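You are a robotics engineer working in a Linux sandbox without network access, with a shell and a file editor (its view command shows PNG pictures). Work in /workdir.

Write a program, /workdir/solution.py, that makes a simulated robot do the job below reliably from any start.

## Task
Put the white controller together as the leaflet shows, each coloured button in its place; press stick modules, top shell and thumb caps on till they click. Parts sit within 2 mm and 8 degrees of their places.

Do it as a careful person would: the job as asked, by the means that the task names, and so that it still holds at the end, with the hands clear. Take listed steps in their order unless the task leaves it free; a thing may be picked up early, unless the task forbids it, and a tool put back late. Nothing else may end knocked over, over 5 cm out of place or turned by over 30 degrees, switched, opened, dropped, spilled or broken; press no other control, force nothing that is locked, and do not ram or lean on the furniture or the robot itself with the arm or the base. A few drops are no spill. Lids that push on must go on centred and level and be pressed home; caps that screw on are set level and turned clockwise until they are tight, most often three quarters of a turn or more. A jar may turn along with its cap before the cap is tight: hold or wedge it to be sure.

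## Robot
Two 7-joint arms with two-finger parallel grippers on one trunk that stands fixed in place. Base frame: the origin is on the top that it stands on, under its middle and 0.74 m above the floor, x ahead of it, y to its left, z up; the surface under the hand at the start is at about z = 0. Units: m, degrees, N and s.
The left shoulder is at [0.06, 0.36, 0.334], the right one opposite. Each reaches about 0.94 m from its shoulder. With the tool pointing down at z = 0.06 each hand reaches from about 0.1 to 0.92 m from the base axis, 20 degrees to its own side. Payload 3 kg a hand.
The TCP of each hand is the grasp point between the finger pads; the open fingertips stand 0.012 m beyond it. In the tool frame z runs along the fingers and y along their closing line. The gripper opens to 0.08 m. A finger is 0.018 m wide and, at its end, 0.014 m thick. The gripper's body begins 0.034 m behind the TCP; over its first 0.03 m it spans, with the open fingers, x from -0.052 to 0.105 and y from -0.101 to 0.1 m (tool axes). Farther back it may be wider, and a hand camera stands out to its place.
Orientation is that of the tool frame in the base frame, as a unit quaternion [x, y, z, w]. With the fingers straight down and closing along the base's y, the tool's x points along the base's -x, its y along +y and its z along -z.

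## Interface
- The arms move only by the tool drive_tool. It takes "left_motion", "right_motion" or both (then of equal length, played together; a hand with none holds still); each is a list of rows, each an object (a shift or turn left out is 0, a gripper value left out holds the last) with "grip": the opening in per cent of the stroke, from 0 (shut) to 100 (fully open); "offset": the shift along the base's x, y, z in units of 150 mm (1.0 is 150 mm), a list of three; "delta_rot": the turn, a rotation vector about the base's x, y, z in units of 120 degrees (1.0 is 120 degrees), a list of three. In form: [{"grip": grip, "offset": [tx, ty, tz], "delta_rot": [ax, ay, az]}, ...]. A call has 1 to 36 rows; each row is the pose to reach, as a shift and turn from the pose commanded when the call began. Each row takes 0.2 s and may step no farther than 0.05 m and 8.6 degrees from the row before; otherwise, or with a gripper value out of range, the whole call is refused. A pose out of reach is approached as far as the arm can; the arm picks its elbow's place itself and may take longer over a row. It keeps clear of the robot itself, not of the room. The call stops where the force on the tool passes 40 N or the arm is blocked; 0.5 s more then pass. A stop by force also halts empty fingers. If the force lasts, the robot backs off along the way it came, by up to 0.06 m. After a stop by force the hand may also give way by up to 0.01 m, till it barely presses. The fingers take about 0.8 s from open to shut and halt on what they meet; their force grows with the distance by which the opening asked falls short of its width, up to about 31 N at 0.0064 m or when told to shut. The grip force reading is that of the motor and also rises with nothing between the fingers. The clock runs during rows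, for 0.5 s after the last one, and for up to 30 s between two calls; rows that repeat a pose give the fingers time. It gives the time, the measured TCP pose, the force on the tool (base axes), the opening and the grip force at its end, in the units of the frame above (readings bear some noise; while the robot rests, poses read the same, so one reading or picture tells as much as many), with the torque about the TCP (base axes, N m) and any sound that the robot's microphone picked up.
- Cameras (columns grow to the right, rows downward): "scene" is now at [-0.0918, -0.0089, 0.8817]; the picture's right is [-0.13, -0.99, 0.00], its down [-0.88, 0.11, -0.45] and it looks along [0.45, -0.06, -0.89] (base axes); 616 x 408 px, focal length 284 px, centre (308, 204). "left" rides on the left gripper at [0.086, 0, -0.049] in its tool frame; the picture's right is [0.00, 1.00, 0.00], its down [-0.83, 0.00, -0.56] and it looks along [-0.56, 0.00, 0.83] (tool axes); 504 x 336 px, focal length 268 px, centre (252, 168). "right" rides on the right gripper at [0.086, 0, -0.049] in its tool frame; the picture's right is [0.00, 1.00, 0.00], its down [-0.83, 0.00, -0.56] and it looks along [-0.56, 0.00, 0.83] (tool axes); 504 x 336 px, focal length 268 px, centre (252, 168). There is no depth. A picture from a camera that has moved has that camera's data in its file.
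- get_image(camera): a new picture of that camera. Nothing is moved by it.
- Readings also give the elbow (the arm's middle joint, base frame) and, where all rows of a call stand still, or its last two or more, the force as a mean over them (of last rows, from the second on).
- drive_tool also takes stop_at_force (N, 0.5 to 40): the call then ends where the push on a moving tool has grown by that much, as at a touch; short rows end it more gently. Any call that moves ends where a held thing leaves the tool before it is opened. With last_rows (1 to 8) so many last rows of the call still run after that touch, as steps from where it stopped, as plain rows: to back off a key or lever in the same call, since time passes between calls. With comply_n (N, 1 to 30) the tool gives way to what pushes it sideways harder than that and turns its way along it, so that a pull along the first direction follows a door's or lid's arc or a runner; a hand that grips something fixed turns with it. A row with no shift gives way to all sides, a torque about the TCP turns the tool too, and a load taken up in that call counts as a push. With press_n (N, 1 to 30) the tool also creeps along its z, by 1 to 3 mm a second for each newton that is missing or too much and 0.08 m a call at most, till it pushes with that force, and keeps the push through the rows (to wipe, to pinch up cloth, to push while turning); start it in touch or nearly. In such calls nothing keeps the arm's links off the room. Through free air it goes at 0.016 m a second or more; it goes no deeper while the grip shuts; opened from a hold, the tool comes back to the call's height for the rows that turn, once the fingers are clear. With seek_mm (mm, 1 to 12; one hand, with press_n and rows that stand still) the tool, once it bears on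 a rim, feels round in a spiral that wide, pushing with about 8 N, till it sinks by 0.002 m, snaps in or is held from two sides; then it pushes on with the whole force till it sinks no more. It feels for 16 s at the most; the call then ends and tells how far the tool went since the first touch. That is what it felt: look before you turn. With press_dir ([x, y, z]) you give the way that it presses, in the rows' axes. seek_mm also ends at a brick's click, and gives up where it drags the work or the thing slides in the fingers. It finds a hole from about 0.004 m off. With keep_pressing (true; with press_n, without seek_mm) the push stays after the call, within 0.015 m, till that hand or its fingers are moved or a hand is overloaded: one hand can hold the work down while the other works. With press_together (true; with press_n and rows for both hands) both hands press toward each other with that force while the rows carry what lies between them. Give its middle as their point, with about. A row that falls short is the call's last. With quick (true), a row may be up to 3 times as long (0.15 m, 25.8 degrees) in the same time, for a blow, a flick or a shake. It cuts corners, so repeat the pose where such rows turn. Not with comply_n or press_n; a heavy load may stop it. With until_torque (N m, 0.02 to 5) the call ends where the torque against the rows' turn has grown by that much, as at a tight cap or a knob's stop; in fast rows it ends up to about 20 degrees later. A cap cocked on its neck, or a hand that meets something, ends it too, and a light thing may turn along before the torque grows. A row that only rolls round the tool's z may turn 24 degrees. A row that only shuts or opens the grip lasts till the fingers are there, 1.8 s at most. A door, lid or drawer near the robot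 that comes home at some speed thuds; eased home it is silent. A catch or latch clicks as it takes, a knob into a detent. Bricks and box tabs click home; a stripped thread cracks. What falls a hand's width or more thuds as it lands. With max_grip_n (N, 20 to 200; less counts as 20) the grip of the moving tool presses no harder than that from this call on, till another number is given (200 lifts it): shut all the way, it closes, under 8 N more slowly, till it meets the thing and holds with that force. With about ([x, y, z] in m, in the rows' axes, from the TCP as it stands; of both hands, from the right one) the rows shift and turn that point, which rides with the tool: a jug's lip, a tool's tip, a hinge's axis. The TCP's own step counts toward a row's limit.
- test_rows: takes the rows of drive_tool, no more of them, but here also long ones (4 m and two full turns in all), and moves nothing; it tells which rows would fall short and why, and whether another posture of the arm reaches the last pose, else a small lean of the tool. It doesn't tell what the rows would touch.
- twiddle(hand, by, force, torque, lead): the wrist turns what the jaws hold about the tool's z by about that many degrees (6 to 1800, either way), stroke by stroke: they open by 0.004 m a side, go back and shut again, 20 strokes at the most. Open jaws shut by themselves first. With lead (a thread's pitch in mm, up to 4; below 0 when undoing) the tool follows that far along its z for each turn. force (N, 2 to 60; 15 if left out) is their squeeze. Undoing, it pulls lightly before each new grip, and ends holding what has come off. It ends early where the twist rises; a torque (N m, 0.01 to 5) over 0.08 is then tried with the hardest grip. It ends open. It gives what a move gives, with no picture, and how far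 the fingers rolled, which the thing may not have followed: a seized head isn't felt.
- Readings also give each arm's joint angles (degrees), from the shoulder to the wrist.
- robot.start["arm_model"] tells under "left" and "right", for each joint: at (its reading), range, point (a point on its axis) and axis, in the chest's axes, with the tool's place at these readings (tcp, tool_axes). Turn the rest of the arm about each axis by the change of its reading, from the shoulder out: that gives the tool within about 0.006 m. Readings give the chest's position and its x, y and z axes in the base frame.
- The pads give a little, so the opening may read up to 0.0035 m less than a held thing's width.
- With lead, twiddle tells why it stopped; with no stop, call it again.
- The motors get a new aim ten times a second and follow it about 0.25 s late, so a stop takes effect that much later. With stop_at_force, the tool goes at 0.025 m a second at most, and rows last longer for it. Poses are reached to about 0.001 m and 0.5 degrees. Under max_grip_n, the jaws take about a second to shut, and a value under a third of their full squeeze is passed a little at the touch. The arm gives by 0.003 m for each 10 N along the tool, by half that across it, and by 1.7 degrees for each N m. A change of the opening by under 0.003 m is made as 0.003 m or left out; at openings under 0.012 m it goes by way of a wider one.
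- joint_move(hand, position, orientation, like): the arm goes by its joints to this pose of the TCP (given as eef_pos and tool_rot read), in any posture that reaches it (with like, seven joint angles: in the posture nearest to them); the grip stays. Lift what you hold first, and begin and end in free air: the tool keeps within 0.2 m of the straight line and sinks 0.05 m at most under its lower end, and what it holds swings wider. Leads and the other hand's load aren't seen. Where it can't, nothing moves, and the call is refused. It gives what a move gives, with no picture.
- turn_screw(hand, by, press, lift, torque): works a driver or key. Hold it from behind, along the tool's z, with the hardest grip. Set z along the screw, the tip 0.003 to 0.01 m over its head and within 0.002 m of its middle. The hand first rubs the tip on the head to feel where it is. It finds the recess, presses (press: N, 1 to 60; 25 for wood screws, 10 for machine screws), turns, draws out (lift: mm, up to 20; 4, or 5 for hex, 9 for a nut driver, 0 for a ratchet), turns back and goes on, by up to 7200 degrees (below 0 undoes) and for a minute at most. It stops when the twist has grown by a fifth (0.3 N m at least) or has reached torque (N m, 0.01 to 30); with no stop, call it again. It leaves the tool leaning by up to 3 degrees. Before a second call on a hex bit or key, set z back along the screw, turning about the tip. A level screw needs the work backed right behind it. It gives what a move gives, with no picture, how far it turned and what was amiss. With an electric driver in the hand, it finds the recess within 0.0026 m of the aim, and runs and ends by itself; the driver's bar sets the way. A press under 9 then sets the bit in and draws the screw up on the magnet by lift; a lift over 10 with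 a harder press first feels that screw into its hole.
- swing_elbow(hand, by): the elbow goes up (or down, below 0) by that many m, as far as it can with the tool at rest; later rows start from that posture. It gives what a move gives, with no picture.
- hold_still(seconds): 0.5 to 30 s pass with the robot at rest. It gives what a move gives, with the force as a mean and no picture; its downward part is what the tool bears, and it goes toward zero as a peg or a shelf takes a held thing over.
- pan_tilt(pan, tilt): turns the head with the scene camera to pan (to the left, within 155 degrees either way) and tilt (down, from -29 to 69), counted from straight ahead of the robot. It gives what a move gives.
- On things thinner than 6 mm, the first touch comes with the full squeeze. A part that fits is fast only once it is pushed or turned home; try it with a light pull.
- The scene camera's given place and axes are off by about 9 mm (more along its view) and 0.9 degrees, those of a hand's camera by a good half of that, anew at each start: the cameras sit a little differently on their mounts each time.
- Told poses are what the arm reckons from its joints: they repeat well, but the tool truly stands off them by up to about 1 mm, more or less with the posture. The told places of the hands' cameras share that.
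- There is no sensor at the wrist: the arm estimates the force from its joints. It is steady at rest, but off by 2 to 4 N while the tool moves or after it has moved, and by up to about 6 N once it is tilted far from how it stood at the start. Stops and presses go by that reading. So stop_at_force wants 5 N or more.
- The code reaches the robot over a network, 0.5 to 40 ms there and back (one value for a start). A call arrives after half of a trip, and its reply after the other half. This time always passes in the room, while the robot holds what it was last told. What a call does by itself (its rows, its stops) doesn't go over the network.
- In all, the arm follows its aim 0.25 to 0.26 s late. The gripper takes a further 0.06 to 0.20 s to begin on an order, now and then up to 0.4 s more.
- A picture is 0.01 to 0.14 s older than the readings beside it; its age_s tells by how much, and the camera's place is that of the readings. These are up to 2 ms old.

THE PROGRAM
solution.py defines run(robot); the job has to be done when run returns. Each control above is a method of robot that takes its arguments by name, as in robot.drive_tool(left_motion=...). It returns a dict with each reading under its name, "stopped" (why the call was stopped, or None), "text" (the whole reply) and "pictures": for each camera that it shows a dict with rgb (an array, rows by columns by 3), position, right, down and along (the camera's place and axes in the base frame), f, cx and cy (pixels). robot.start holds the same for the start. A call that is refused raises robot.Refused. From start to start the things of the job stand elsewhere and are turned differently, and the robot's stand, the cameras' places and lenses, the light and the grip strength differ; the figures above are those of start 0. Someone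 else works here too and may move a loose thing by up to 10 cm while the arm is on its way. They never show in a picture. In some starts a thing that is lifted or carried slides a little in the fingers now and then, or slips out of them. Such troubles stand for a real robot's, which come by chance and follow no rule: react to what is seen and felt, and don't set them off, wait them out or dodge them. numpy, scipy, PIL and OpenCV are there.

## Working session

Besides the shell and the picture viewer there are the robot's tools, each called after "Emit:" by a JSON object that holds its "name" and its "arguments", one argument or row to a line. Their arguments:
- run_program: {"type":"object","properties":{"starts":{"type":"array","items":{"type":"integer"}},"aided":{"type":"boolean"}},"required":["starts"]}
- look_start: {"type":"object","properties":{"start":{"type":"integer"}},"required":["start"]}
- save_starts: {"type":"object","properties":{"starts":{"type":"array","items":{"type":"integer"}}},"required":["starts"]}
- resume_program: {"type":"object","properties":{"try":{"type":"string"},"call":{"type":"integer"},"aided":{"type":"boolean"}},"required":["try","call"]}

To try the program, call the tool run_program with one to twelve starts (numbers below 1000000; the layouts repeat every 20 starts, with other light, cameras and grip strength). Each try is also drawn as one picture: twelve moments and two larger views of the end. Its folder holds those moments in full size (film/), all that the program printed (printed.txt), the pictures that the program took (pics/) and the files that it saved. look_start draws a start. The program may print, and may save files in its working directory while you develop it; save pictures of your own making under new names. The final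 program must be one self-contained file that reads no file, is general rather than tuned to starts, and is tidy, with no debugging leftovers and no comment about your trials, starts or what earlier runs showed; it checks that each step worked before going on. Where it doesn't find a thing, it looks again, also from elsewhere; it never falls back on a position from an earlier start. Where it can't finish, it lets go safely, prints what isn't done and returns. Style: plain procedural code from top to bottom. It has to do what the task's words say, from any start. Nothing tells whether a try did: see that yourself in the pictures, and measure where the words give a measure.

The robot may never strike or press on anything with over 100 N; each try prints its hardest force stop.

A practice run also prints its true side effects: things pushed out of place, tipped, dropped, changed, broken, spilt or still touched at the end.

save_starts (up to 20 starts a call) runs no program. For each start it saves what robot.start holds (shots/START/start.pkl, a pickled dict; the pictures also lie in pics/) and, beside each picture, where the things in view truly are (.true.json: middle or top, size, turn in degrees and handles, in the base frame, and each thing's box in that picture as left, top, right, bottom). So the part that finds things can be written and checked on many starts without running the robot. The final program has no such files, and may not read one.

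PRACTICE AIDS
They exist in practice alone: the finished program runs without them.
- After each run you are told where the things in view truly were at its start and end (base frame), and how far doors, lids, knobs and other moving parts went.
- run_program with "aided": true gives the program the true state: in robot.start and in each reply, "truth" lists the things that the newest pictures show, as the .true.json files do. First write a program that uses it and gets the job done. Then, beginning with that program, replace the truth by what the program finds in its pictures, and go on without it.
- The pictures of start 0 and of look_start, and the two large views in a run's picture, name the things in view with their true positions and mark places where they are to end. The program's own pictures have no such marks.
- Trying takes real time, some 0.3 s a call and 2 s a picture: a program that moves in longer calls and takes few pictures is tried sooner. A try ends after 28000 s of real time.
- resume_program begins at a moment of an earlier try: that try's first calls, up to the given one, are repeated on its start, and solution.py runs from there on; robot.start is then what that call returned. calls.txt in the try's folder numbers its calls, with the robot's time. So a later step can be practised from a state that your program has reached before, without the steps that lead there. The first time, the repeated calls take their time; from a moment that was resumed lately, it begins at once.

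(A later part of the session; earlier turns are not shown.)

```bash
cd /workdir && cat src/h_job.py
```

```text
# ---------------------------------------------------------------- the job

def make_seats(buttons):
    """The seats in the order of the leaflet, each given in the frame of the part that carries it."""
    seats = []

    def add(name, x, y, z, on=None, proud=1.6, press_at=((0, 0),)):
        seats.append(Record(kind=state.kinds[name], pose=flat(x, y, z), parent=on, proud=proud, press_at=press_at,
                            filled=None, steps=0, mishaps=0))
        return seats[-1]

    add('battery', 0, -3, 2.9)
    add('motor', -58.5, -48, 2.9)
    add('motor', 58.5, -48, 2.9)
    board = add('board', 0, 0, 12.1, proud=2.5)
    modules = [add('module', x, -13, 3.4, board, proud=1.9) for x in (-15, 15)]
    add('direction pad', -42, 4, 3.4, board)
    pad = add('button pad', 42, 4, 3.4, board)
    for kind, (x, y) in zip(buttons, ((-12.5, 0), (0, 12.5), (12.5, 0), (0, -12.5))):
        add(kind.name, x, y, 2, pad, proud=2.2)
    add('top shell', 0, 0, 13.3, proud=3.3, press_at=((0, 14), (-58, -14), (60, -18)))
    for module in modules:
        add('cap', 0, 0, 15.4, module, proud=4.2)
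    return seats


def calibrate(hand):
    """Find how the hand's camera sits; gives the lower shell's pose as measured by that."""
    shell = state.things[0]
    for distance in (170, 200):
        state.robot.tag = 'cal'  #dev
        views = [look(hand, apply(shell.pose, (0, -13, 8)), -yaw * SIDE[hand], lean, distance)
                 for yaw, lean in ((-30, 0), (10, 30), (90, 0), (135, 30), (180, 0))]
        pose, match = fit_mount(hand, shell.kind.shape, views, shell.pose)
        log('cal', hand, pose[:3, 3], yaw_of(pose), match)  #dev
        if match > 0.3:
            return flat(*pose[:3, 3], yaw_of(pose))
    raise Stuck('the lower shell could not be measured')


def read_leaflet():
    """Find the leaflet, and read from it where each button goes."""
    for distance in (400, 340, 460):
        state.robot.tag = 'leaflet'  #dev
        views = [look('left', apply(state.base, (0, 255, 170)), yaw, -25, distance) for yaw in (-25, 5)]
        leaflet, match = find_leaflet(views)
        log('leaflet', leaflet[:3, 3], match)  #dev
        if match > 0.3:
            state.leaflet = leaflet
            buttons = read_buttons(views + [look('left', apply(leaflet, (129.5, 64.5, 0)), -15, -5, 220)])
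            if buttons:
                return buttons
    raise Stuck('the leaflet could not be read')


def look_over():
    """Find the lower shell, the leaflet and the parts."""
    for hand in SIDE:
        shift(hand, z=max(0, 330 - state.aim[hand][2, 3]))
    park('left')
    for variant in range(4):
        views = survey(variant)
        by_hand = [[view for view in views if view.camera == hand] for hand in SIDE]
        for own in by_hand:
            balance_white(own)
        shells = [thing for own in by_hand for thing in find_parts(own, [state.kinds['lower shell']], [])]
        log('shells', [(thing.pose[:3, 3], yaw_of(thing.pose), thing.score) for thing in shells])  #dev
        if shells:
            break
    else:
        raise Stuck('the lower shell was not found')
    shell = Record(kind=shells[0].kind, pose=max(shells, key=lambda thing: thing.score).pose, seated=True)
    state.base, state.things = shell.pose, [shell]
    state.base = shell.pose = calibrate('left')
    state.seats = make_seats(read_leaflet())
    change = inv(shell.pose) @ calibrate('right')
    share = 0.5 if norm(change[:3, 3]) < 2.5 else 1
    state.base = shell.pose = shell.pose @ flat(*share * change[:3, 3], share * yaw_of(change))
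    for own in by_hand:
        balance_white(own)
    find_loose_parts(views)


def run(robot):
    robot = Recorder(robot)  #dev
    state.robot, state.reading, state.kinds = robot, robot.start, make_kinds()
    state.arms = robot.start['arm_model']
    state.aim = {hand: tool_pose(hand) for hand in SIDE}
    state.base = flat(340, 0, 7, -90)
    try:
        look_over()
        assemble()
    except (Stuck, robot.Refused) as reason:
        left = ', '.join(seat.kind.name for seat in open_seats()) or 'everything'
        print('Not finished:', reason, '- still to be put in:', left)
        log('STUCK', reason)  #dev
    finally:  #dev
        robot.dump()  #dev
    with suppress(robot.Refused):
        if state.load:
            put_down(state.hand)
        park(state.hand)
```

```bash
cd /workdir && cat src/f_plan.py
```

```text
# ---------------------------------------------------------------- room for the hand

def obstacles(*ignored):
    """Points on everything that the hand must keep off, apart from the floor."""
    clouds = [points_of(thing) for thing in state.things if thing not in (*ignored, state.load)]
    edge = np.array([(u, v, 0) for u in np.arange(-270, 271, 3) for v in (-130, 130)]
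                    + [(u, v, 0) for v in np.arange(-130, 131, 3) for u in (-270, 270)]) + TRAY_MIDDLE
    pegs = [(*point, 7) for peg in ((-34.7, 34.6), (34.7, 34.6), (-76.2, 3), (76.2, 3), (0, -34.5)) for point in circle(4, *peg)[::4]]
    clouds += [apply(state.base, edge), apply(state.base, pegs)]
    if state.leaflet is not None:
        sheet = [(x, y, 3) for x in np.arange(-212, 213, 8) for y in np.arange(0, 310, 8)]
        sides = [(x, y, z) for x in (-212, 212) for y in np.arange(0, 310, 8) for z in range(-140, 0, 10)]
        clouds.append(apply(state.leaflet, sheet + sides))
    return np.vstack(clouds)


def blocks_with_load(gap):
    if state.load is None:
        return hand_blocks(gap)
    points = apply(state.load.held, state.load.kind.shape.sparse)
    return np.vstack([hand_blocks(gap), [(points.min(0), points.max(0))]])


def room(tool, blocks, cloud):
    """The least distance of the blocks from the cloud and the robot's body, up to 20 mm; heights, being better known,
    count threefold."""
    def beyond(points):
        return np.maximum(blocks[:, None, 0] - points, points - blocks[:, None, 1])

    corners = apply(tool, corners_of(blocks))
    if (corners[:, 2] - floor_at(corners)).min() < 0.4 or abs(apply(inv(state.base), corners)[:, 0]).max() > 560:
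        return -1.0
    body = apply(inv(tool), shoulder('left' if tool[1, 3] > 0 else 'right') - np.outer(range(0, 340, 10), (0, 0, 1)))
    from_body = norm(np.maximum(beyond(body), 0), axis=2).min() - BODY_RADIUS
    local = apply(inv(tool), cloud)
    outside = beyond(local[((local > blocks[:, 0].min(0) - 20) & (local < blocks[:, 1].max(0) + 20)).all(1)])
    distances = norm(np.maximum(outside, 0) * [1, 1, 3], axis=2) + np.minimum(outside.max(2), 0)
    return min(distances.min(initial=20.0), from_body)


def strain(hand, tool):
    """A cost that grows as the arm nears the limits of its joints or leaves the room over the table; infinite beyond."""
    wrist, elbow, (_, _, _, bend, twist, fold, roll) = joints_for(hand, tool)
    spare = np.array([(25 + SIDE[hand] * (shoulder(hand) - elbow)[1]) / 1.5, bend - 30, 2 * (171 - bend), 95 - abs(twist),
                      fold + 26, 158 - abs(roll + 45), (wrist[2] - 100) / 2, 480 - abs(apply(inv(state.base), wrist)[0])])
    return 6 * np.exp(-spare / 12).sum() if spare.min() > 0 else np.inf


def posture_trouble(hand, angles):
    """A cost for an arm that is at its limits or near the table's ends, and for a right elbow that stands out toward
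    the wall."""
    low, high = np.transpose(state.arms[hand]['range'])
    elbow, wrist = arm_at(hand, angles)[2][3:5]
    spare = min(*(angles - low), *(high - angles), angles[3] - 30, 480 - abs(apply(inv(state.base), wrist)[0]))
    return (spare < 2) + max(0, shoulder('right')[1] - elbow[1] - 22) / 10


def pose_cost(hand, tool, gap, cloud):
    """A cost for strain, for being near the cloud and for being like a pose that has failed before."""
    cost = strain(hand, tool)
    distance = room(tool, hand_blocks(gap), cloud) if cost < np.inf else 0
    if distance < 0.4:
        return np.inf
    changes = [inv(pose) @ tool for other, pose in state.failed if other == hand]
    return cost + 10 / distance + 8 * sum(norm(change[:3, 3]) < 18 and norm(rotvec_of(change)) < 20 for change in changes)


def change_cost(hand, tool):
    """A small cost for changing hands or turning the tool."""
    return norm(rotvec_of(inv(state.aim[hand]) @ tool)) / 90 if hand == state.hand else 2.5


def cheapest(options, finish, slack=1.0):
    """Of options (cost, ...), the plan with the least cost; finish(...) gives the further cost and the plan."""
    least, best = np.inf, None
    for cost, *option in sorted(options, key=lambda option: option[0]):
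        if cost + slack >= least:
            break
        further, plan = finish(*option)
        if cost + further < least:
            least, best = cost + further, plan
    return least, best


# ---------------------------------------------------------------- choosing grips

def seat_pose(seat):
    """Where the seat is; what carries it is taken to stand upright at its own seat's height."""
    if seat.parent is None:
        return state.things[0].pose @ seat.pose
    carrier = seat.parent.filled.pose
    ideal = seat_pose(seat.parent)
    turn = wrap(yaw_of(carrier) - yaw_of(ideal), seat.parent.kind.period)
    return flat(*carrier[:2, 3], ideal[2, 3], yaw_of(ideal) + turn) @ seat.pose


def carrier_of(seat):
    return seat.parent.filled if seat.parent else state.things[0]


def carried_by(carrier):
    """The part of the assembly and all that sits on it."""
    seats = [seat for seat in state.seats if seat.filled and carrier_of(seat) is carrier]
    return [carrier] + [thing for seat in seats for thing in carried_by(seat.filled)]


def plan_insertion(thing, seat):
    """A grip from above with which the part can be both taken and put in its seat, or None."""
    kind, cloud = thing.kind, obstacles(thing)
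    if tilt_of(thing.pose) > 7:
        return None
    level = flat(*thing.pose[:3, 3], yaw_of(thing.pose))
    options = []
    for hand, tip, offset in product(SIDE, kind.tips, kind.offsets):
        holds = [(turn, width, flat(0, 0, 0, turn - 90) @ tool_at((offset, 0, tip + 12), 0)) for turn, width, _ in kind.grips]
        placings = {turn: pose_cost(hand, seat_pose(seat) @ hold, width + 5, cloud) for turn, width, hold in holds}
        for turn, width, hold in holds:
            placing, other = min((cost + abs(wrap(other + yaw_of(seat_pose(seat)) - turn - yaw_of(level))) / 300, other)
                                 for other, cost in placings.items() if (other - turn) % kind.period == 0)
            cost = placing + change_cost(hand, level @ hold) + kind.tips.index(tip) + 0.4 * (offset != kind.offsets[0])
            plan = dict(hand=hand, thing=thing, width=width, tool=level @ hold, held=inv(hold), turn=flat(0, 0, 0, other - turn))
            options += [(cost + extra, Record(gap=width + play, **plan)) for play, extra in ((10, 0), (5, 1.5))]
    return cheapest(options, lambda plan: (pose_cost(plan.hand, plan.tool, plan.gap, cloud), plan))[1]


def righting(kind, held):
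    """The lean at which to put down a part so that it ends as upright as can be, how far it must then fall, and a cost."""
    pitch = np.degrees(np.arctan2(*(DOWN @ held)[[0, 2], 2]))
    choices = []
    for tilt in {*kind.tilts, *(-tilt for tilt in kind.tilts)}:
        final = np.clip(wrap(tilt - pitch), *LEANS)
        rest = abs(wrap(pitch + final - tilt))
        if rest < (10 if kind.shape.size[0] < 10 else 22):
            tool = tool_at((0, 0, 0), 0, final)
            fall = max(0, apply(tool @ held, kind.shape.sparse)[:, 2].min() - apply(tool, corners_of(hand_blocks(0)))[:, 2].min() + 0.8)
            choices.append((abs(tilt) / 3 + (rest / 11) ** 2 + fall ** 2 / 4 + (final / 45) ** 2, final, fall))
    return min(choices, default=(np.inf, 0.0, 0.0))


def rough_holds(thing):
    """Grips for a part in any pose, the tool leaning or not: cost, tool pose, the part's pose in the tool, width."""
    kind = thing.kind
    half, low, high = kind.patch
    patch = np.array([(x, 0, z) for x in np.linspace(-half, half, 1 + min(int(half), 6)) for z in np.linspace(low, high, 12)])
    is_round = len(kind.grips) > 4
    for turn, width, place in [*kind.grips[::2 if is_round and tilt_of(thing.pose) < 7 else 1], *kind.spare]:
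        grip = flat(0, 0, 0, turn - 90) @ flat(place, 0)
        square = thing.pose @ grip
        slope, yaw = np.degrees(np.arctan2(square[2, 1], norm(square[:2, 1]))), heading(square[:3, 1]) - 90
        if abs(slope) > (8 if is_round else 25):
            continue
        levelled = nudged(square, np.r_[0, 0, 0, apply(flat(0, 0, 0, yaw), (-slope, 0, 0))], patch.mean(0))
        centre, bottom = apply(levelled, patch.mean(0)), points_of(thing)[:, 2].min()
        faces = [apply(levelled, patch)] + [apply(square, patch + (0, side * width / 2, 0)) for side in (-1, 1)]
        for lean, along, lift in product((-32, -22, -11, 0, 13, 26, 39, 51), range(-14, 15, 2), (1.2, 3, 5.5, 8.8, 11.5)):
            height = bottom + lift + 12 * np.cos(np.radians(lean)) + 9 * abs(np.sin(np.radians(lean)))
            tool = flat(*centre[:2], height, yaw) @ tool_at((along, 0, 0), 0, lean)
            x, _, z = np.moveaxis(apply(inv(tool), faces), -1, 0)
            bite = ((abs(x) < 8.3) & (z < 11.3) & (z > -7)).mean(1).min()
            if bite > 0.2:
                held = inv(tool) @ levelled @ inv(grip)
                cost = 1.2 / bite + abs(slope) / 8 + (lean / 45) ** 2 + abs(place) / 4 + righting(kind, held)[0]
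                yield cost, tool, held, width, lean


def free_spots(thing):
    """Places on the tray for putting a part down, each with a cost for being crowded or far; and what is in the way."""
    spots = apply(state.base, [(u, v, 0) for u in range(-240, 241, 20) for v in range(-100, 111, 20)])
    cloud = obstacles(thing)
    clutter = cKDTree(cloud[(cloud[:, 2] > state.base[2, 3] + 1) & (cloud[:, 2] < 80), :2])
    half = thing.kind.shape.size[:2].min() / 2
    free = clutter.query(spots[:, :2])[0] - half
    inside = (TRAY_SIZE[:2] / 2 - abs(apply(inv(state.base), spots) - TRAY_MIDDLE)[:, :2]).min(1) - half
    costs = 90 / np.clip(free, 1, 70) + norm(spots - middle_of(thing), axis=1) / 200
    return [(cost, spot) for cost, spot, ok in zip(costs, spots, (free > 10) & (inside > 14)) if ok], clutter


def plan_put_down(hand, thing, held, gap, places, cloud):
    """The cost and the tool pose for putting a held part down at a free place; if it is to lie, where it can be raised.
    A large part is turned toward the way it is to go in."""
    def finish(tool, spot):
        points = apply(tool @ held, np.vstack([shape.inside, shape.sparse[::4]]))
        free = clutter.query(points[:, :2])[0].min()
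        if free < 8 or floor_at(points).min() < state.base[2, 3]:
            return np.inf, tool
        cost = pose_cost(hand, frame((0, 0, 0.5)) @ tool, gap, cloud) + max(0, 2 - free / 10)
        if cost < np.inf and tilt_of(tool @ held) > 45:
            cost += min(pose_cost(other, tool_at(spot + (0, 0, 18), heading((tool @ held)[:3, 2]) + flip, lean), gap + 15, cloud)
                        for other in SIDE for flip, lean in zip((180, 0), LEANS))
        return cost, tool

    shape, (spots, clutter), options = thing.kind.shape, places, []
    _, lean, fall = righting(thing.kind, held)
    for yaw in range(0, 360, 30):
        tool = tool_at((0, 0, 0), yaw, lean)
        points = apply(tool @ held, shape.sparse)
        foot = np.r_[points.mean(0)[:2], points[:, 2].min() - fall]
        askew = abs(yaw_of(inv(state.base) @ tool @ held)) / 40 if shape.radius > 40 else 0
        options += [(cost + askew, frame(spot - foot) @ tool, spot) for cost, spot in spots]
    return cheapest(options, finish)


def plan_move(thing, *ignored):
    """A grip with which the part can be taken and put down at a free place, upright if that can be done, or None."""
    cloud, places, put_downs = obstacles(thing, *ignored), free_spots(thing), {}

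    def finish(plan, key):
        cost = pose_cost(plan.hand, plan.tool, plan.gap, cloud)
        if cost < np.inf and key not in put_downs:
            put_downs[key] = plan_put_down(plan.hand, thing, plan.held, plan.gap, places, cloud)[0]
        return cost + put_downs.get(key, np.inf) - 4, plan

    options, arms = [], {}
    for cost, tool, held, width, lean in rough_holds(thing):
        for hand in SIDE if cost < np.inf else ():
            key = hand, lean, round(yaw_of(tool @ DOWN))
            if key not in arms:
                arms[key] = strain(hand, tool) < np.inf and change_cost(hand, tool) + 4
            options += [(cost + arms[key] + extra, Record(hand=hand, thing=thing, width=width, gap=width + play, tool=tool,
                                                         held=held, turn=None), key)
                        for play, extra in ((10, 0), (5, 1.5)) if arms[key]]
    return cheapest(options, finish)[1]


def plan_drag(thing):
    """The hand, the tool pose with its shut fingertips on the part and the shift that draws it toward free room; or None."""
    points, middle, cloud, clutter = points_of(thing), middle_of(thing), obstacles(thing), free_spots(thing)[1]
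    way = max(circle(28), key=lambda way: np.minimum(clutter.query(points[:, :2] + way)[0], 15).mean())
    top = points[norm((points - middle)[:, :2], axis=1) < 17, 2].max(initial=middle[2])
    tools = [tool_at((*middle[:2], top + 12), yaw) for yaw in range(0, 360, 30)]
    return cheapest([(change_cost(hand, tool), hand, tool) for hand in SIDE for tool in tools], lambda hand, tool: (
        pose_cost(hand, tool, 0, cloud) + pose_cost(hand, flat(*way) @ tool, 0, cloud), (hand, tool, way)))[1]


def wanted_for(seat):
    """The loose parts that fit the seat, the one looked at last or else the nearest first."""
    things = [thing for thing in state.things if not thing.seated and thing.kind is seat.kind]
    return sorted(things, key=lambda thing: norm(middle_of(thing) - seat_pose(seat)[:3, 3]) * (thing is not state.inspected))


def choose_plan(seat):
    """What to do next for the seat: put a part in, move one to where that can be done, or move its neighbour away.
    A part that lies on the assembly is moved off it before all else."""
    for thing in filter(is_stray, wanted_for(seat)):
        return plan_move(thing) or plan_insertion(thing, seat)
    for thing in wanted_for(seat):
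        plan = plan_insertion(thing, seat) or plan_move(thing)
        if plan:
            return plan
    for thing in wanted_for(seat):
        others = [other for other in state.things if not other.seated and other is not thing]
        neighbours = sorted(others, key=lambda other: norm(middle_of(other) - middle_of(thing)))[:3]
        for other, ignored in [(other, [other]) for other in neighbours] + [(other, neighbours) for other in neighbours]:
            plan = plan_move(thing, *ignored) and plan_move(other)
            if plan:
                return plan
    return None
```

```bash
cd /workdir && cat src/b_models.py src/b_parts.py src/d_arm.py
```

```text
def make_shapes():
    half = [(35.6, -29, 8), (45.0, -77.3, 18.95), (82.3, -70.0, 18.95), (70, -6.5, 20), (70, 29, 17)]
    outline = rounded(half + [(-x, y, radius) for x, y, radius in half[::-1]])
    lower = [(outline, 0, 12.6), (inset(outline, 2.4)[::-1], 2.9, 12.6)]
    for x in (-58.5, 58.5):
        lower += [(circle(12.6, x, -48), 2.9, 8.5), (circle(10.5, x, -48)[::-1], 2.9, 8.5, 0.8, 0.7)]
    lower += [(circle(3.5, x, y), 2.9, 13.7) for x, y in ((-54, 9), (54, 9), (-31.8, -18), (31.8, -18))]
    lower += [(circle(3.9, x, 20), 2.9, 13.7) for x in (-30, 24)] + [(circle(1.5, x, 20), 13.7, 19.5) for x in (-30, 24)]
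    lower += [(box(32, 1.4, 0, y), 2.9, 6.2) for y in (-19.3, 13.3)] + [(box(1.4, 21, x, -3), 2.9, 6.2) for x in (-24.6, 24.6)]
    lower += [(box(14, 2, 0, -25.3), 9.3, 16.6)] + [(box(12, 2, x, 25.2), 9.3, 16.6) for x in (-44, 44)] + [(box(2, 12, x, 3), 9.3, 16.6) for x in (-66.1, 66.1)]
    top = [(outline, 0, 18.3), (cross(12.8, 4.7, -42)[::-1], 15.7, 18.3)] + [(circle(7.9, x, -13)[::-1], 15.7, 18.3) for x in (-15, 15)]
    top += [(circle(5.5, x, y)[::-1], 15.7, 18.3) for x, y in ((29.5, 4), (54.5, 4), (42, 16.5), (42, -8.5))]
    board = [(box(126.3, 46.3, 0, 0.22, radius=10), 1.3, 3.6)] + [(circle(2.1, x, 20)[::-1], 1.3, 3.6) for x in (-30, 24)]
    board += ribs(-42, 4, 24.6, 15, 3.6, 6.1) + ribs(-15, -13, 18.3, 11, 3.6, 5.6) + ribs(15, -13, 18.3, 11, 3.6, 5.6) + ribs(42, 4, 35.4, 14, 3.6, 6.1, 45)
    board += [(box(11, 11, -3, 11), 3.6, 4.2), (box(9, 6, -3, 20), 3.6, 4.6), (box(60, 20), 0, 1.3)]
    weight = circle(8.4)[np.r_[-11:12]] + 0.0
    weight[[0, -1], 0] = -2.0
    motor = [(circle(10), 0, 18, 0.7, 0.7), (circle(10.02), 10.5, 14.2), (weight, 19, 23.5)]
    module = [(box(16, 16), 0, 11.5), (box(9, 16.1), 3, 10), (box(16.1, 9), 3, 10), (box(12, 12), 11.5, 12), (circle(3.4), 12, 15.5), (circle(2.0), 15.5, 22)]
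    pad = [(box(32.7, 32.7, yaw=45, radius=7.4), 0, 2)]
    for x, y in ((12.5, 0), (0, 12.5), (-12.5, 0), (0, -12.5)):
        pad += [(circle(7.2, x, y), 2, 6.3), (circle(5.0, x, y)[::-1], 2, 6.3, 0.8, 0.7)]
    return {'lower shell': build(lower, 2.0), 'top shell': build(top, 2.0), 'board': build(board, 1.5),
            'battery': build([(box(46, 30, radius=0.5), 0, 8)]), 'motor': build(motor), 'module': build(module, 0.7),
            'direction pad': build([(box(22.2, 22.2, radius=1.5), 0, 2.5), (cross(12, 4), 2.5, 18.5)]), 'button pad': build(pad),
            'button': build([(circle(4.5), 0, 17, 2.0, 1.0)], 0.7),
            'cap': build([(circle(6), 0, 10), (circle(9.5), 10, 14.4, 1.5, 1.4)], 0.7)}
def make_kinds():
    """The kinds of part. colours: see colours_of; period: the turn that leaves the part alike; tilts: those at which
    it can rest; grips: direction, width and place along the fingers' face, and spare ones that serve only for moving
    it; patch: half width, foot and top of the face that the fingers press on; tips and offsets: where the fingertips
    may be when it is put in; entry: the height from which it engages; seeks: whether it may be rubbed on its seat's
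    rim to find the way in."""
    def kind(name, colours, period, tilts=(0,), grips=(), patch=None, tips=(), offsets=(0,), entry=0.0, clicks=False,
             spare=()):
        return Record(name=name, shape=shapes['button' if name.endswith(' button') else name], period=period,
                      colours=np.reshape(colours, (-1, 3)), tilts=tilts, grips=grips, patch=patch, tips=tips,
                      offsets=offsets, entry=entry, clicks=clicks, spare=spare,
                      seeks=name not in ('top shell', 'cap') and not name.endswith(' button'))

    def square(width, depth=None):
        return [(turn, depth if depth and turn % 180 else width, 0) for turn in range(0, 360, 90)]

    def all_round(width):
        return [(turn, width, 0) for turn in range(0, 360, 15)]

    shapes = make_shapes()
    hues = {'teal': (-0.65, -0.72, 0), 'yellow': (-0.45, 0.25, -1.24), 'purple': (-0.55, 0.31, 0.63), 'orange': (-0.6, 0.61, -0.7)}
    kinds = [
        kind('lower shell', (-0.9, 0, 0), 360),
        kind('top shell', (0.3, 0.04, -0.07), 360, (0,), square(58)[1::2], (6, 0, 18), (6,), (0, 14, -14), 8, True),
        kind('board', (-0.6, -0.6, -0.34), 360, (0,), square(46.3)[1::2], (6, 1.3, 3.6), (0.9,), (20, -20, 26, -26), 6.5),
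        kind('battery', (-0.3, -0.4, 0.42), 180, (0,), square(46, 30), (15, 0, 8), (4,), (0, 4, -4), 3.5),
        kind('motor', [(-0.25, 0.2, -0.45), (-0.2, 0.15, -0.25), (-0.1, 0.15, -0.1)], 360, (0, 90),
             all_round(20), (0, 0, 18), (11,), (0, 3, -3), 6),
        kind('module', [(-0.05, 0.01, -0.08), (-0.1, -0.12, -0.15)], 90, (0, 90), square(16), (8, 0, 11.5), (3.5, 6), (0, 3, -3), 3, True),
        kind('direction pad', (-0.8, 0.02, 0), 90, (0, 90, 180), square(24), (4, 2.5, 18.5), (6, 10), (0, 3, -3), 3),
        kind('button pad', (0.15, 0.02, -0.07), 90, (0, 180), square(39.4), (0, 0, 6.3), (1.8, 3), (0, 3, -3), 3,
             spare=[(turn, 32.1, place) for turn in range(45, 360, 90) for place in (-8.84, 8.84)]),
        kind('cap', (-1.25, 0.03, -0.02), 15, (0, 71, 180), all_round(19), (0, 9, 13), (6, 8.5), (0, 2, -2), 7, True)]
    kinds += [kind(hue + ' button', colour, 15, (0, 90, 180), all_round(9), (0, 0, 15), (7, 10),
                   (0, 3.5, -3.5), 5) for hue, colour in hues.items()]
    return {kind.name: kind for kind in kinds}
# ---------------------------------------------------------------- moving the arms

def tool_at(position, yaw, lean=0.0):
    """A tool pose with the fingers down. At yaw 0 the camera is on the robot's side; lean raises the camera."""
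    return frame(position, (0, 0, yaw)) @ frame(rotvec=(0, lean, 0)) @ DOWN


def tool_pose(hand):
    pose = frame(1000 * np.array(state.reading[hand + '_eef_pos']))
    pose[:3, :3] = Rotation.from_quat(state.reading[hand + '_tool_rot']).as_matrix()
    return pose


def shoulder(hand):
    return np.array([60.0, 360.0 * SIDE[hand], 334.0])


def easy_yaw(hand, position):
    """The yaw at which the wrist is in the middle of its range."""
    return heading(position - shoulder(hand)) - 45 * SIDE[hand]


def joints_for(hand, tool):
    """The places of the wrist and the elbow and the seven joint angles at this pose, with the elbow straight up."""
    rolls = np.radians(np.arange(-209, 120, 3.0))[:, None]
    axis, side = tool[:3, 2], SIDE[hand]
    outward = -np.cos(rolls) * tool[:3, 0] - side * np.sin(rolls) * tool[:3, 1]
    wrist = tool[:3, 3] - 207 * axis - 88 * outward
    span = wrist - shoulder(hand)
    length, radial = norm(span, axis=1), unit(span * [1, 1, 0])
    at_wrist = np.arccos(np.clip((FOREARM ** 2 + length ** 2 - UPPER_ARM ** 2) / (2 * FOREARM * length), -1, 1))
    slope = (np.arccos(span[:, 2] / length) + at_wrist + np.radians(12.1))[:, None]
    forearm = np.sin(slope) * radial + np.cos(slope) * [0, 0, 1]
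    hinge, across = np.cross(outward, axis), np.cross([0, 0, 1], radial)
    twist = np.degrees(np.arctan2((np.cross(across, hinge) * forearm).sum(1), (hinge * across).sum(1)))
    k = np.argmin(600 * abs((hinge * forearm).sum(1)) + abs(twist))
    at_elbow = np.arccos(np.clip((FOREARM ** 2 + UPPER_ARM ** 2 - length[k] ** 2) / (2 * FOREARM * UPPER_ARM), -1, 1))
    bend = 206.8 - np.degrees(at_elbow)
    lift = np.degrees(slope[k, 0]) - bend
    fold = np.degrees(np.arctan2(forearm[k] @ outward[k], forearm[k] @ axis))
    elbow = shoulder(hand) + radial[k] * UPPER_ARM * np.sin(np.radians(lift + 14.6))
    angles = [-side * heading(span[k]), lift, 0, bend, -side * twist[k], fold, np.degrees(rolls[k, 0])]
    return wrist[k], elbow, np.array(angles)


def arm_at(hand, angles):
    """The tool's pose, and the joints' axes and a point on each, at these joint angles."""
    model, pose, axes, points = state.arms[hand], frame((0, 0, shoulder(hand)[2])), [], []
    for turn, axis, point in zip(angles - model['at'], np.array(model['axis']), 1000 * np.array(model['point'])):
        axes.append(pose[:3, :3] @ axis)
        points.append(apply(pose, point))
        pose = pose @ frame(point, axis * turn) @ frame(-point)
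    tool = frame(1000 * np.array(model['tcp']))
    tool[:3, :3] = np.transpose(model['tool_axes'])
    return pose @ tool, np.array(axes), np.array(points)


def follow(hand, angles, pose):
    """The joint angles with which the arm gets from these to a pose near by: it changes them as little as it can."""
    for _ in range(2):
        tool, axes, points = arm_at(hand, angles)
        slopes = np.c_[np.cross(axes, tool[:3, 3] - points) / 1000, axes].T
        angles = angles + pinv(slopes) @ np.r_[np.degrees(pose - tool)[:3, 3] / 1000, rotvec_of(pose @ inv(tool))]
    return angles


def tool_numbers(hand, pose):
    """Position, lean (as a rotation vector, after the yaw) and yaw, the yaw counted the way the wrist can turn."""
    axis = np.cross([0, 0, -1.0], pose[:3, 2])
    lean = unit(axis) * np.degrees(np.arctan2(norm(axis), -pose[2, 2]))
    middle = easy_yaw(hand, pose[:3, 3])
    yaw = middle + wrap(yaw_of(frame(rotvec=-lean) @ pose @ DOWN) - middle)
    return np.r_[pose[:3, 3], apply(flat(0, 0, 0, -yaw), lean), yaw]


def way_between(hand, start, goal, step=45.0):
    first = tool_numbers(hand, start)
    change = tool_numbers(hand, goal) - first
    rows = int(np.ceil(max(norm(change[:3]) / step, norm(change[3:]) / 7.5, 0.1)))
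    stations = first + np.outer(np.arange(1, rows + 1) / rows, change)
    return [flat(*numbers[:3], numbers[6]) @ frame(rotvec=numbers[3:6]) @ DOWN for numbers in stations]


def rows_for(hand, poses, grip=None):
    aim = state.aim[hand]
    rows = [{'offset': list((pose[:3, 3] - aim[:3, 3]) / 150), 'delta_rot': list(rotvec_of(pose @ inv(aim)) / 120)}
            for pose in poses]
    return [dict(row, grip=float(np.clip(grip / 0.8, 0, 100))) for row in rows] if grip is not None else rows


def got_there(hand, goal, reading):
    """Take in the reading after a move. True if the tool is at the goal."""
    state.reading = reading
    state.clicked |= 'snap' in (reading.get('heard') or '')
    say(hand, '', goal)  #dev
    miss = inv(goal) @ tool_pose(hand)
    there = not reading.get('stopped') and norm(miss[:3, 3]) < 5 and norm(rotvec_of(miss)) < 3
    state.aim[hand] = goal if there else tool_pose(hand)
    return there


def drive(hand, poses, grip=None, **options):
    """Play the poses, with the jaws going to grip (mm). True if the tool got to the last one."""
    for start in range(0, len(poses), 22):
        part = poses[start:start + 22]
        state.robot.what = 'drive %s' % (options or '')  #dev
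        if not got_there(hand, part[-1], state.robot.drive_tool(**{hand + '_motion': rows_for(hand, part, grip)}, **options)):
            return False
    return True


def swing(hand, goal):
    """Go to the goal by the joints, which also sets the elbow straight up. True if the tool got there."""
    try:
        state.robot.what = 'swing'  #dev
        reading = state.robot.joint_move(hand=hand, position=list(goal[:3, 3] / 1000), like=list(joints_for(hand, goal)[2]),
                                         orientation=list(Rotation.from_matrix(goal[:3, :3]).as_quat()))
    except state.robot.Refused:
        log('  swing refused')  #dev
        return False
    return got_there(hand, goal, reading)


def move(hand, *goals, grip=None, step=45.0, rest=0, **options):
    poses = [state.aim[hand]]
    for goal in goals:
        poses += way_between(hand, poses[-1], goal, step)
    return drive(hand, poses[1:] + poses[-1:] * rest, grip, **options)


def shift(hand, x=0.0, y=0.0, z=0.0, **options):
    return move(hand, frame((x, y, z)) @ state.aim[hand], **options)


def opening(hand):
    return 1000 * state.reading[hand + '_finger_gap']


def hand_blocks(gap):
    """The hand as blocks (least corner, most corner) in the tool's frame; the first six are the fingers."""
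    half = gap / 2
    finger = [((-9, half, -7), (9, half + 14, 12)), ((-10, half + 4, -18), (10, half + 21, -7)),
              ((-10.5, half + 4, -45), (10.5, half + 27, -18))]
    body = [((-22, -101, -110), (22, 101, -34)), ((-52, -18, -80), (-22, 18, -44)), ((-55, -55, -260), (55, 55, -110)),
            ((22, -16, -85), (78, 16, -36)), ((78, -22, -95), (105, 22, -55))]
    return np.array(finger + [((x0, -y1, z0), (x1, -y0, z1)) for (x0, y0, z0), (x1, y1, z1) in finger] + body)


def corners_of(blocks):
    return blocks[..., list(product((0, 1), repeat=3)), [0, 1, 2]].reshape(-1, 3)


def make_view(picture, camera):
    """A picture made ready for fitting. A hand camera's place is reckoned from the tool's reading."""
    told = frame(1000 * np.array(picture['position']))
    told[:3, :3] = Rotation.from_matrix(np.array([picture['right'], picture['down'], picture['along']]).T).as_matrix()
    tones = cv2.GaussianBlur(np.sqrt(picture['rgb'].astype(np.float32) + 4), (0, 0), 0.7)
    grain = np.median(norm(tones[1:-1, 2:] - tones[1:-1, :-2], axis=2)) / 2
    view = Record(camera=camera, told=told, focal=picture['f'], rgb=picture['rgb'], tones=tones, fields={},
                           centre=np.array([picture['cx'], picture['cy']]) - 0.5, noise=2.5 * grain + 0.03)
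    covered = np.pad(np.zeros(np.subtract(tones.shape[:2], 2), np.uint8), 1, constant_values=1)
    if camera in SIDE:
        view.told = told @ inv(CAMERA)
        view.told[:3, 3] = tool_pose(camera)[:3, 3]
        for block in hand_blocks(opening(camera))[:6]:
            pixels = project(view, apply(inv(state.mount[camera]), corners_of(block)))
            cv2.fillConvexPoly(covered, cv2.convexHull(pixels.round().astype(np.int32)), 1)
    view.free = 1.0 - cv2.dilate(covered, np.ones((5, 5), np.uint8)).astype(np.float32)
    return view


def photo(camera):
    return make_view(state.robot.get_image(camera=camera)['pictures'][camera], camera)


def viewing_pose(target, yaw, lean, distance, lowest=50.0):
    """The tool pose whose camera has the target in the middle of its picture."""
    pose = tool_at((0, 0, 0), yaw, lean)
    sight, lens = (pose @ CAMERA)[:3, 2:].T
    position = np.asarray(target, float) - lens - sight * distance
    return frame(position + sight * max(lowest - position[2], 0) / sight[2]) @ pose
```

```bash
cd /workdir && cat src/e_see.py; cat rg.sh lg.sh mk.sh; cat exp/drop.py
```

```text
# ---------------------------------------------------------------- finding things

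def floor_at(points):
    """The height of the tray or the table under each point."""
    local = apply(inv(state.base), points) - TRAY_MIDDLE
    return state.base[2, 3] - TRAY_SIZE[2] * (np.abs(local[..., :2]) > TRAY_SIZE[:2] / 2).any(-1)


def pixels_of(view, points):
    return project(view, apply(inv(camera_of(view)), points))


def colours_of(view, points, blur=0.7):
    """Log lightness, log red to green and log blue to green at the points, against the tray's; and which are in sight."""
    if ('colour', blur) not in view.fields:
        logs = np.log(cv2.GaussianBlur(view.rgb.astype(np.float32), (0, 0), blur) + 6)
        view.fields['colour', blur] = logs @ np.float32([[1 / 3, 1, 0], [1 / 3, -1, -1], [1 / 3, 0, 1]])
    pixels = pixels_of(view, points)
    seen = lookup(view.free, pixels, cv2.BORDER_CONSTANT) > 0.99
    return lookup(view.fields['colour', blur], pixels) - state.white[view.camera], seen


def balance_white(views):
    points = apply(state.base, [(u, v, 0) for u in range(-250, 251, 10) for v in range(-110, 121, 10)])
    samples = [colours[seen] for colours, seen in (colours_of(view, points) for view in views)]
    state.white[views[0].camera] = state.white[views[0].camera] + np.median(np.vstack(samples), 0)


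def likeness(kind, colours, shaded=False):
    """How like the kind's the colours are, from 0 to 1; in the shade of the hand they are less sure."""
    shade, doubt = ((-0.3, 0, 0), (1.1, 0.09, 0.09)) if shaded else ((0, 0, 0), (0.4, 0.06, 0.06))
    misses = [norm((colours - colour - shade) / (doubt + norm(colour[1:]) * np.array([0, 0.17, 0.17])), axis=-1)
              for colour in kind.colours]
    return 1 / (1 + 0.25 * np.min(misses, 0) ** 2) ** 2


def colour_match(kind, views, pose):
    sights = [colours_of(view, apply(pose, kind.shape.inside)) for view in views]
    samples = np.vstack([colours[seen] for colours, seen in sights])
    shaded = min(view.told[2, 3] for view in views) < 110
    return likeness(kind, samples.mean(0), shaded) if len(samples) > 20 else 0.0


def behind_leaflet(view, points):
    """Which of the points show against the leaflet or are hidden by it."""
    if state.leaflet is None:
        return np.zeros(points.shape[:-1], bool)
    eye, local = apply(inv(state.leaflet), camera_of(view)[:3, 3]), apply(inv(state.leaflet), points)
    share = eye[2] / np.maximum(eye[2] - local[..., 2], 1e-6)
    crossing = eye + (local - eye) * share[..., None]
    return (abs(crossing[..., 0]) < LEAFLET_SIZE[0] / 2) & (crossing[..., 1] > 8) & (crossing[..., 1] < LEAFLET_SIZE[1])


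def table_cells():
    """Points a little above the floor, 2 mm apart, in rows along the tray."""
    u, v = np.meshgrid(np.arange(-480, 560, 2.0), np.arange(-260, 320, 2.0))
    points = apply(state.base, np.dstack([u, v, 0 * u]))
    points[..., 2] = floor_at(points) + 9
    return points


def contrast_map(views, window, kind=None):
    """How much each cell stands out from the floor around it (in the kind's colour, if one is given)."""
    points = table_cells()
    total, weight = 0, 1e-3
    for view in views:
        colours, seen = colours_of(view, points, 1.0)
        seen &= ~behind_leaflet(view, points)
        coded = np.full(colours.shape, 128, np.uint8)
        for cells in (seen & (points[..., 2] == level) for level in np.unique(points[seen, 2])):
            coded[cells] = np.clip((colours[cells] - np.median(colours[cells], 0)) * 80 + 128.5, 0, 255)
        contrast = norm((coded - cv2.medianBlur(coded, window // 4 * 2 + 1).astype(float)) / 80 * [1, 3, 3], axis=2)
        share = seen * unit(camera_of(view)[:3, 3] - points)[..., 2] ** 4
        total = total + share * contrast ** 2 / (contrast ** 2 + 0.25 ** 2) * (likeness(kind, colours) if kind else 1)
        weight = weight + share
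    lines = [cv2.morphologyEx(total / weight, cv2.MORPH_OPEN, np.ones(size)) for size in ((1, window // 2), (window // 2, 1))]
    return total / weight - np.maximum(*lines)


def likely_spots(kind, views, contrast, known):
    """The places where a blob of this kind's size and colour stands out, best first, away from the known things."""
    points, contrast = table_cells(), contrast.copy()
    for thing in known:
        cells = np.zeros(contrast.shape, np.uint8)
        for cell in (points_of(thing) - points[0, 0]) @ state.base[:3, :2] / 2:
            cv2.circle(cells, cell.round().astype(int).tolist(), 5 if thing.kind.name == 'lower shell' else 2, 1, -1)
        contrast[ndimage.binary_fill_holes(cells)] = 0
    for hand in SIDE:
        contrast[norm((points - shoulder(hand))[..., :2], axis=2) < BODY_RADIUS - 10] = 0
    if state.leaflet is not None:
        across, _, out = np.moveaxis(apply(inv(state.leaflet), points), -1, 0)
        contrast[(abs(across) < LEAFLET_SIZE[0] / 2 + 5) & (out < 0)] = 0
    scale = 1 + np.sqrt(kind.shape.size[0] * kind.shape.size[1]) / 6
    blobs = cv2.GaussianBlur(contrast, (0, 0), scale) - cv2.GaussianBlur(contrast, (0, 0), 2 * scale)
    peaks = (blobs == ndimage.maximum_filter(blobs, int(2 * scale))) & (blobs > 0.025)
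    ranks = [blob * colour_match(kind, views, frame(spot - kind.shape.middle)) for spot, blob in zip(points[peaks], blobs[peaks])]
    return [points[peaks][k] for k in np.argsort(ranks)[::-1] if ranks[k] > 0.004]


def resting_poses(kind, spot):
    """The ways in which such a part can rest at the spot: on the tray, on the table or across the tray's edge."""
    shape, step = kind.shape, min(20, 340 / kind.shape.size.max())
    around = spot + np.c_[circle(shape.radius + 6), np.zeros(40)]
    floors = floor_at(around)
    turns = [(flat(0, 0, 0, yaw) @ frame(rotvec=(0, tilt, 0)) @ flat(0, 0, 0, roll), floor)
             for tilt in kind.tilts for yaw in np.arange(0, 360 if tilt % 180 else kind.period, step)
             for roll in range(0, kind.period if tilt % 180 else 1, 90) for floor in np.unique(floors)]
    if np.ptp(floors) and kind.name not in ('lower shell', 'top shell'):
        uphill = unit((around - spot).T @ (floors - floors.mean()))
        level = [turn for turn, floor in turns if floor == floors.min() and tilt_of(turn) < 1]
        for turn, angle in product(level, np.array([200, 400, 600, 800]) / shape.size[:2].min()):
            side = max(np.r_[turn[:3, :2].T, -turn[:3, :2].T], key=uphill.dot)
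            turns += [(frame(rotvec=np.cross(rising, [0, 0, angle])) @ turn, floors.min())
                      for rising in (uphill, side) if angle < 40]
    return [flat(*spot[:2], floor) @ frame(-apply(turn, shape.middle) * [1, 1, 0] - [0, 0, apply(turn, shape.sparse)[:, 2].min()]) @ turn
            for turn, floor in turns]


def match_at(kind, views, spot, radius, step=1.5, hints=()):
    """The best fit of such a part near the spot, as a thing with a score from 0 to 1."""
    views = [view for view in views if colours_of(view, spot[None])[1][0]]
    found, tried = [Record(kind=kind, pose=flat(*spot), score=0.0)], []
    for _, pose in scan(kind.shape, views, [*hints, *resting_poses(kind, spot)], radius, step) if views else ():
        if len(tried) < 5 and all(pose[:3, 2] @ other[:3, 2] < 0.95 or abs(pose[2, 3] - other[2, 3]) > 4 for other in tried):
            tried.append(pose)
            tilt = 0.3 if tilt_of(pose) % 180 < 1 else 4
            pose, match = fit_pose(kind.shape, views, pose, [3, 3, 0.3 + tilt / 4, tilt, tilt, 5], (3, 2, 1.5))
            floor = floor_at(apply(pose, kind.shape.middle))
            if tilt_of(pose) < 5 and abs(pose[2, 3] - floor) < 2:
                pose = flat(*pose[:2, 3], floor, yaw_of(pose))
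            score = match * colour_match(kind, views, pose) ** 0.5 * (0.85 if tilt_of(pose) > 135 else 1)
            found.append(Record(kind=kind, pose=pose, score=score))
    state.tries = found  #dev
    return max(found, key=lambda thing: thing.score)


def match_anyhow(kind, views, spot, radius, hints=()):
    """The best fit of such a part with its middle near the spot, at any height and leaning any way."""
    shape, step = kind.shape, 1 + kind.shape.radius / 35
    tries = [frame(spot + (0, 0, z) - apply(pose, shape.middle)) @ pose for pose in resting_poses(kind, spot) for z in (-4, 0, 4)]
    best = [pose for _, pose in scan(shape, views, tries, radius, step)[:6]]
    for lean in (20, 10, 5):
        tries = [nudged(pose, [0, 0, z, *turn, 0], shape.middle)
                 for pose in best for turn in [(0, 0), *circle(lean)[::5]] for z in (-lean / 4, 0, lean / 4)]
        best = [pose for _, pose in scan(shape, views, tries, 3 * step, step)[:5]]
    fits = [fit_pose(shape, views, pose, [2, 2, 2, 6, 6, 6], SLOWLY[2:]) for pose in [*hints, *best]]
    found = [Record(kind=kind, pose=pose, score=match * colour_match(kind, views, pose) ** 0.5) for pose, match in fits]
    twins = [middle_of(thing) for thing in state.things if thing.seated and thing.kind.shape is shape]
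    return max(found, key=lambda thing: thing.score * all(norm(middle_of(thing) - twin) > 6 for twin in twins))


def find_stray(kind, views):
    """The likeliest part of this kind lying on or beside the assembly."""
    cells = apply(state.things[0].pose, np.moveaxis(np.mgrid[-110:111:2, -104:57:2, 3:46:2], 0, -1))
    sights = [colours_of(view, cells.reshape(len(cells), -1, 3), 1.5) for view in views]
    alike = np.prod([np.where(seen, likeness(kind, colours, True), 0.3) for colours, seen in sights], 0).reshape(cells.shape[:3])
    for thing in state.things:
        if thing.seated and thing.kind is kind:
            alike[norm(cells - middle_of(thing), axis=3) < kind.shape.size.max() / 2] = 0
    scale = np.minimum(kind.shape.size[0] / 7, (6, 6, 2))
    blobs = ndimage.gaussian_filter(alike, scale) - ndimage.gaussian_filter(alike, 2 * scale) / 2
    peaks = blobs == ndimage.maximum_filter(blobs, 4 * scale + 1)
    spots = cells[peaks][np.argsort(-blobs[peaks])[:6 if kind.shape.radius < 40 else 2]]
    state.spots = spots  #dev
    return max((match_anyhow(kind, views, spot, 5 + 0.4 * kind.shape.radius) for spot in spots), key=lambda thing: thing.score)


def is_stray(thing):
    """True for a loose part that lies in the lower shell, on it or against it."""
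    shell = state.things[0]
    return hidden(shell.kind.shape, apply(inv(shell.pose), points_of(thing)), np.array([0, 0, -1e6]), 70.0).any()


def points_of(thing):
    return apply(thing.pose, thing.kind.shape.sparse)


def middle_of(thing):
    return apply(thing.pose, thing.kind.shape.middle)


def find_leaflet(views):
    """The leaflet's pose: x along its foot, y up the sheet, z out of its face."""
    width, height = LEAFLET_SIZE
    panels = [(x, y, 100.8, 88) for x in (-151.2, -50.4, 50.4, 151.2) for y in (141, 228.5)]
    panels += [(x, 52, 201.6, 90) for x in (-100.8, 100.8)]
    sheet = build([(box(width, height, 0, height / 2), -1, 0)] + [(box(w, h, x, y), 0, 0.1) for x, y, w, h in panels], 6.0)
    guess = state.base @ flat(0, 180, -TRAY_SIZE[2])
    tries = [guess @ flat(0, 0, 0, yaw) @ frame(rotvec=(62, 0, 0)) for yaw in range(-12, 13, 3)]
    return fit_pose(sheet, views, scan(sheet, views, tries, 120, 4, 300)[0][1], [5, 5, 0.3, 0.1, 0.3, 1])


def overlap(first, second):
    reach = sum(np.sort(thing.kind.shape.size)[1] for thing in (first, second)) / 2
    return norm((middle_of(first) - middle_of(second))[:2]) < 0.65 * reach


def find_parts(views, kinds, known):
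    """The parts of these kinds (one entry for each part wanted) that the views show beside the known things."""
    candidates, contrast = [], contrast_map(views, 70)
    for kind in sorted({kind.name: kind for kind in kinds}.values(), key=lambda kind: -kind.shape.radius):
        large, sure = kind.shape.radius > 40, [thing for thing in candidates if thing.score > 0.5]
        for spot in likely_spots(kind, views, contrast_map(views, 400, kind) if large else contrast, known + sure)[:2 if large else 24]:
            thing = match_at(kind, views, spot, *((40, 3) if large else (min(5 + 0.9 * kind.shape.radius, 20), 1.5)))
            if any(other.kind is kind and overlap(thing, other) for other in state.refuted):
                thing.score *= 0.4
            candidates.append(thing)
            if thing.score > 0.5 and not any(overlap(thing, other) for other in sure):
                sure.append(thing)
            if sum(other.kind is kind for other in sure) >= kinds.count(kind):
                break
    found = []
    state.candidates = candidates  #dev
    for thing in sorted(candidates, key=lambda thing: -thing.score * thing.kind.shape.radius ** 0.2):
        wanted = sum(other.kind is thing.kind for other in found) < kinds.count(thing.kind)
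        if wanted and thing.score > 0.18 and not any(overlap(thing, other) for other in known + found):
            found.append(thing)
    return found


def read_buttons(views):
    """The kinds of button that the leaflet's view from above shows left, top, right and bottom, or None."""
    kinds = [kind for name, kind in state.kinds.items() if name.endswith(' button')]
    hues = unit(np.array([kind.colours[0, 1:] for kind in kinds]))
    dots = np.array([(-8.6, 0, 0), (0, 8.6, 0), (8.6, 0, 0), (0, -8.6, 0)]) + (129.5, 64.5, 0)
    shifts = np.array([(x, y, 0) for x in range(-12, 13) for y in range(-12, 13)])
    readings = []
    for view in views:
        colours, seen = colours_of(view, apply(state.leaflet, shifts[:, None] + dots))
        for order in permutations(range(4)):
            alike = np.exp(8 * ((unit(colours[..., 1:]) * hues[list(order)]).sum(2) - 1))
            strength = norm(colours[..., 1:], axis=2) * alike * seen
            readings.append(((strength.min(1) + strength.mean(1) / 2).max(), order))
    (best, order), *others = sorted(readings, reverse=True)
    log('dots', best, order, max(score for score, other in others if other != order))  #dev
    clear = best > 0.3 and all(score < 0.85 * best for score, other in others if other != order)
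    return [kinds[k] for k in order] if clear else None
#!/bin/bash
# rg.sh run start from_call to_call
awk -v a=$3 -v b=$4 '/^      #/{n=substr($1,2)+0} n>=a && n<=b' runs/$1_start$2/log.txt | grep -v '^  way 0 0$' | sed "s/{'stop_at_force': \([0-9]*\)}/s\1/; s/^      //; s/'stopped': 'stopped in r'/STOP/; s/  */ /g" | cut -c1-${5:-190}
#!/bin/bash
# lg.sh run start [from-pattern] [to-pattern]
f=$(ls -d runs/$1_start$2)/log.txt
grep -v '^      #' $f | grep -v '^  way 0 0$' | awk "/${3:-.}/,/${4:-NOTHING}/" | cut -c1-180
#!/bin/bash
# usage: mk.sh [final | experiment.py] -> solution.py
cd /workdir
if [ "$1" = final ]; then (for f in src/[0a-y]_*.py; do cat $f; echo; echo; done) | grep -v '#dev$' | python -c "import sys;print(sys.stdin.read().rstrip())" > solution.py
else (for f in src/[0a-y]_*.py; do cat $f; echo; echo; done; cat rec.py $1) > solution.py; fi
python -c "import ast;ast.parse(open('solution.py').read())"
_insert = insert
def insert(plan, seat):
    if not hasattr(state, 'rng'): state.rng = np.random.default_rng(int(abs(state.base[1, 3] * 1e6)) % 1000003)
    if not getattr(seat, 'dropped', False):
        seat.dropped = True
        if state.rng.random() < 0.25:
            hand = plan.hand
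            near = frame((0, 0, seat.kind.entry + 12)) @ seat_pose(seat) @ plan.turn @ inv(plan.thing.held)
            a = state.rng.random() * 6.28; r, z = [(0, 0), (12, 12), (25, 20), (40, 28)][state.rng.integers(4)]
            if travel(hand, frame((r * np.cos(a), r * np.sin(a), z)) @ near):
                log('  DROP', seat.kind.name, r, z)
                drive(hand, [state.aim[hand]] * 3, plan.width + 4); drive(hand, [state.aim[hand]] * 3, squeeze_for(plan.width))
                return False
    return _insert(plan, seat)
```

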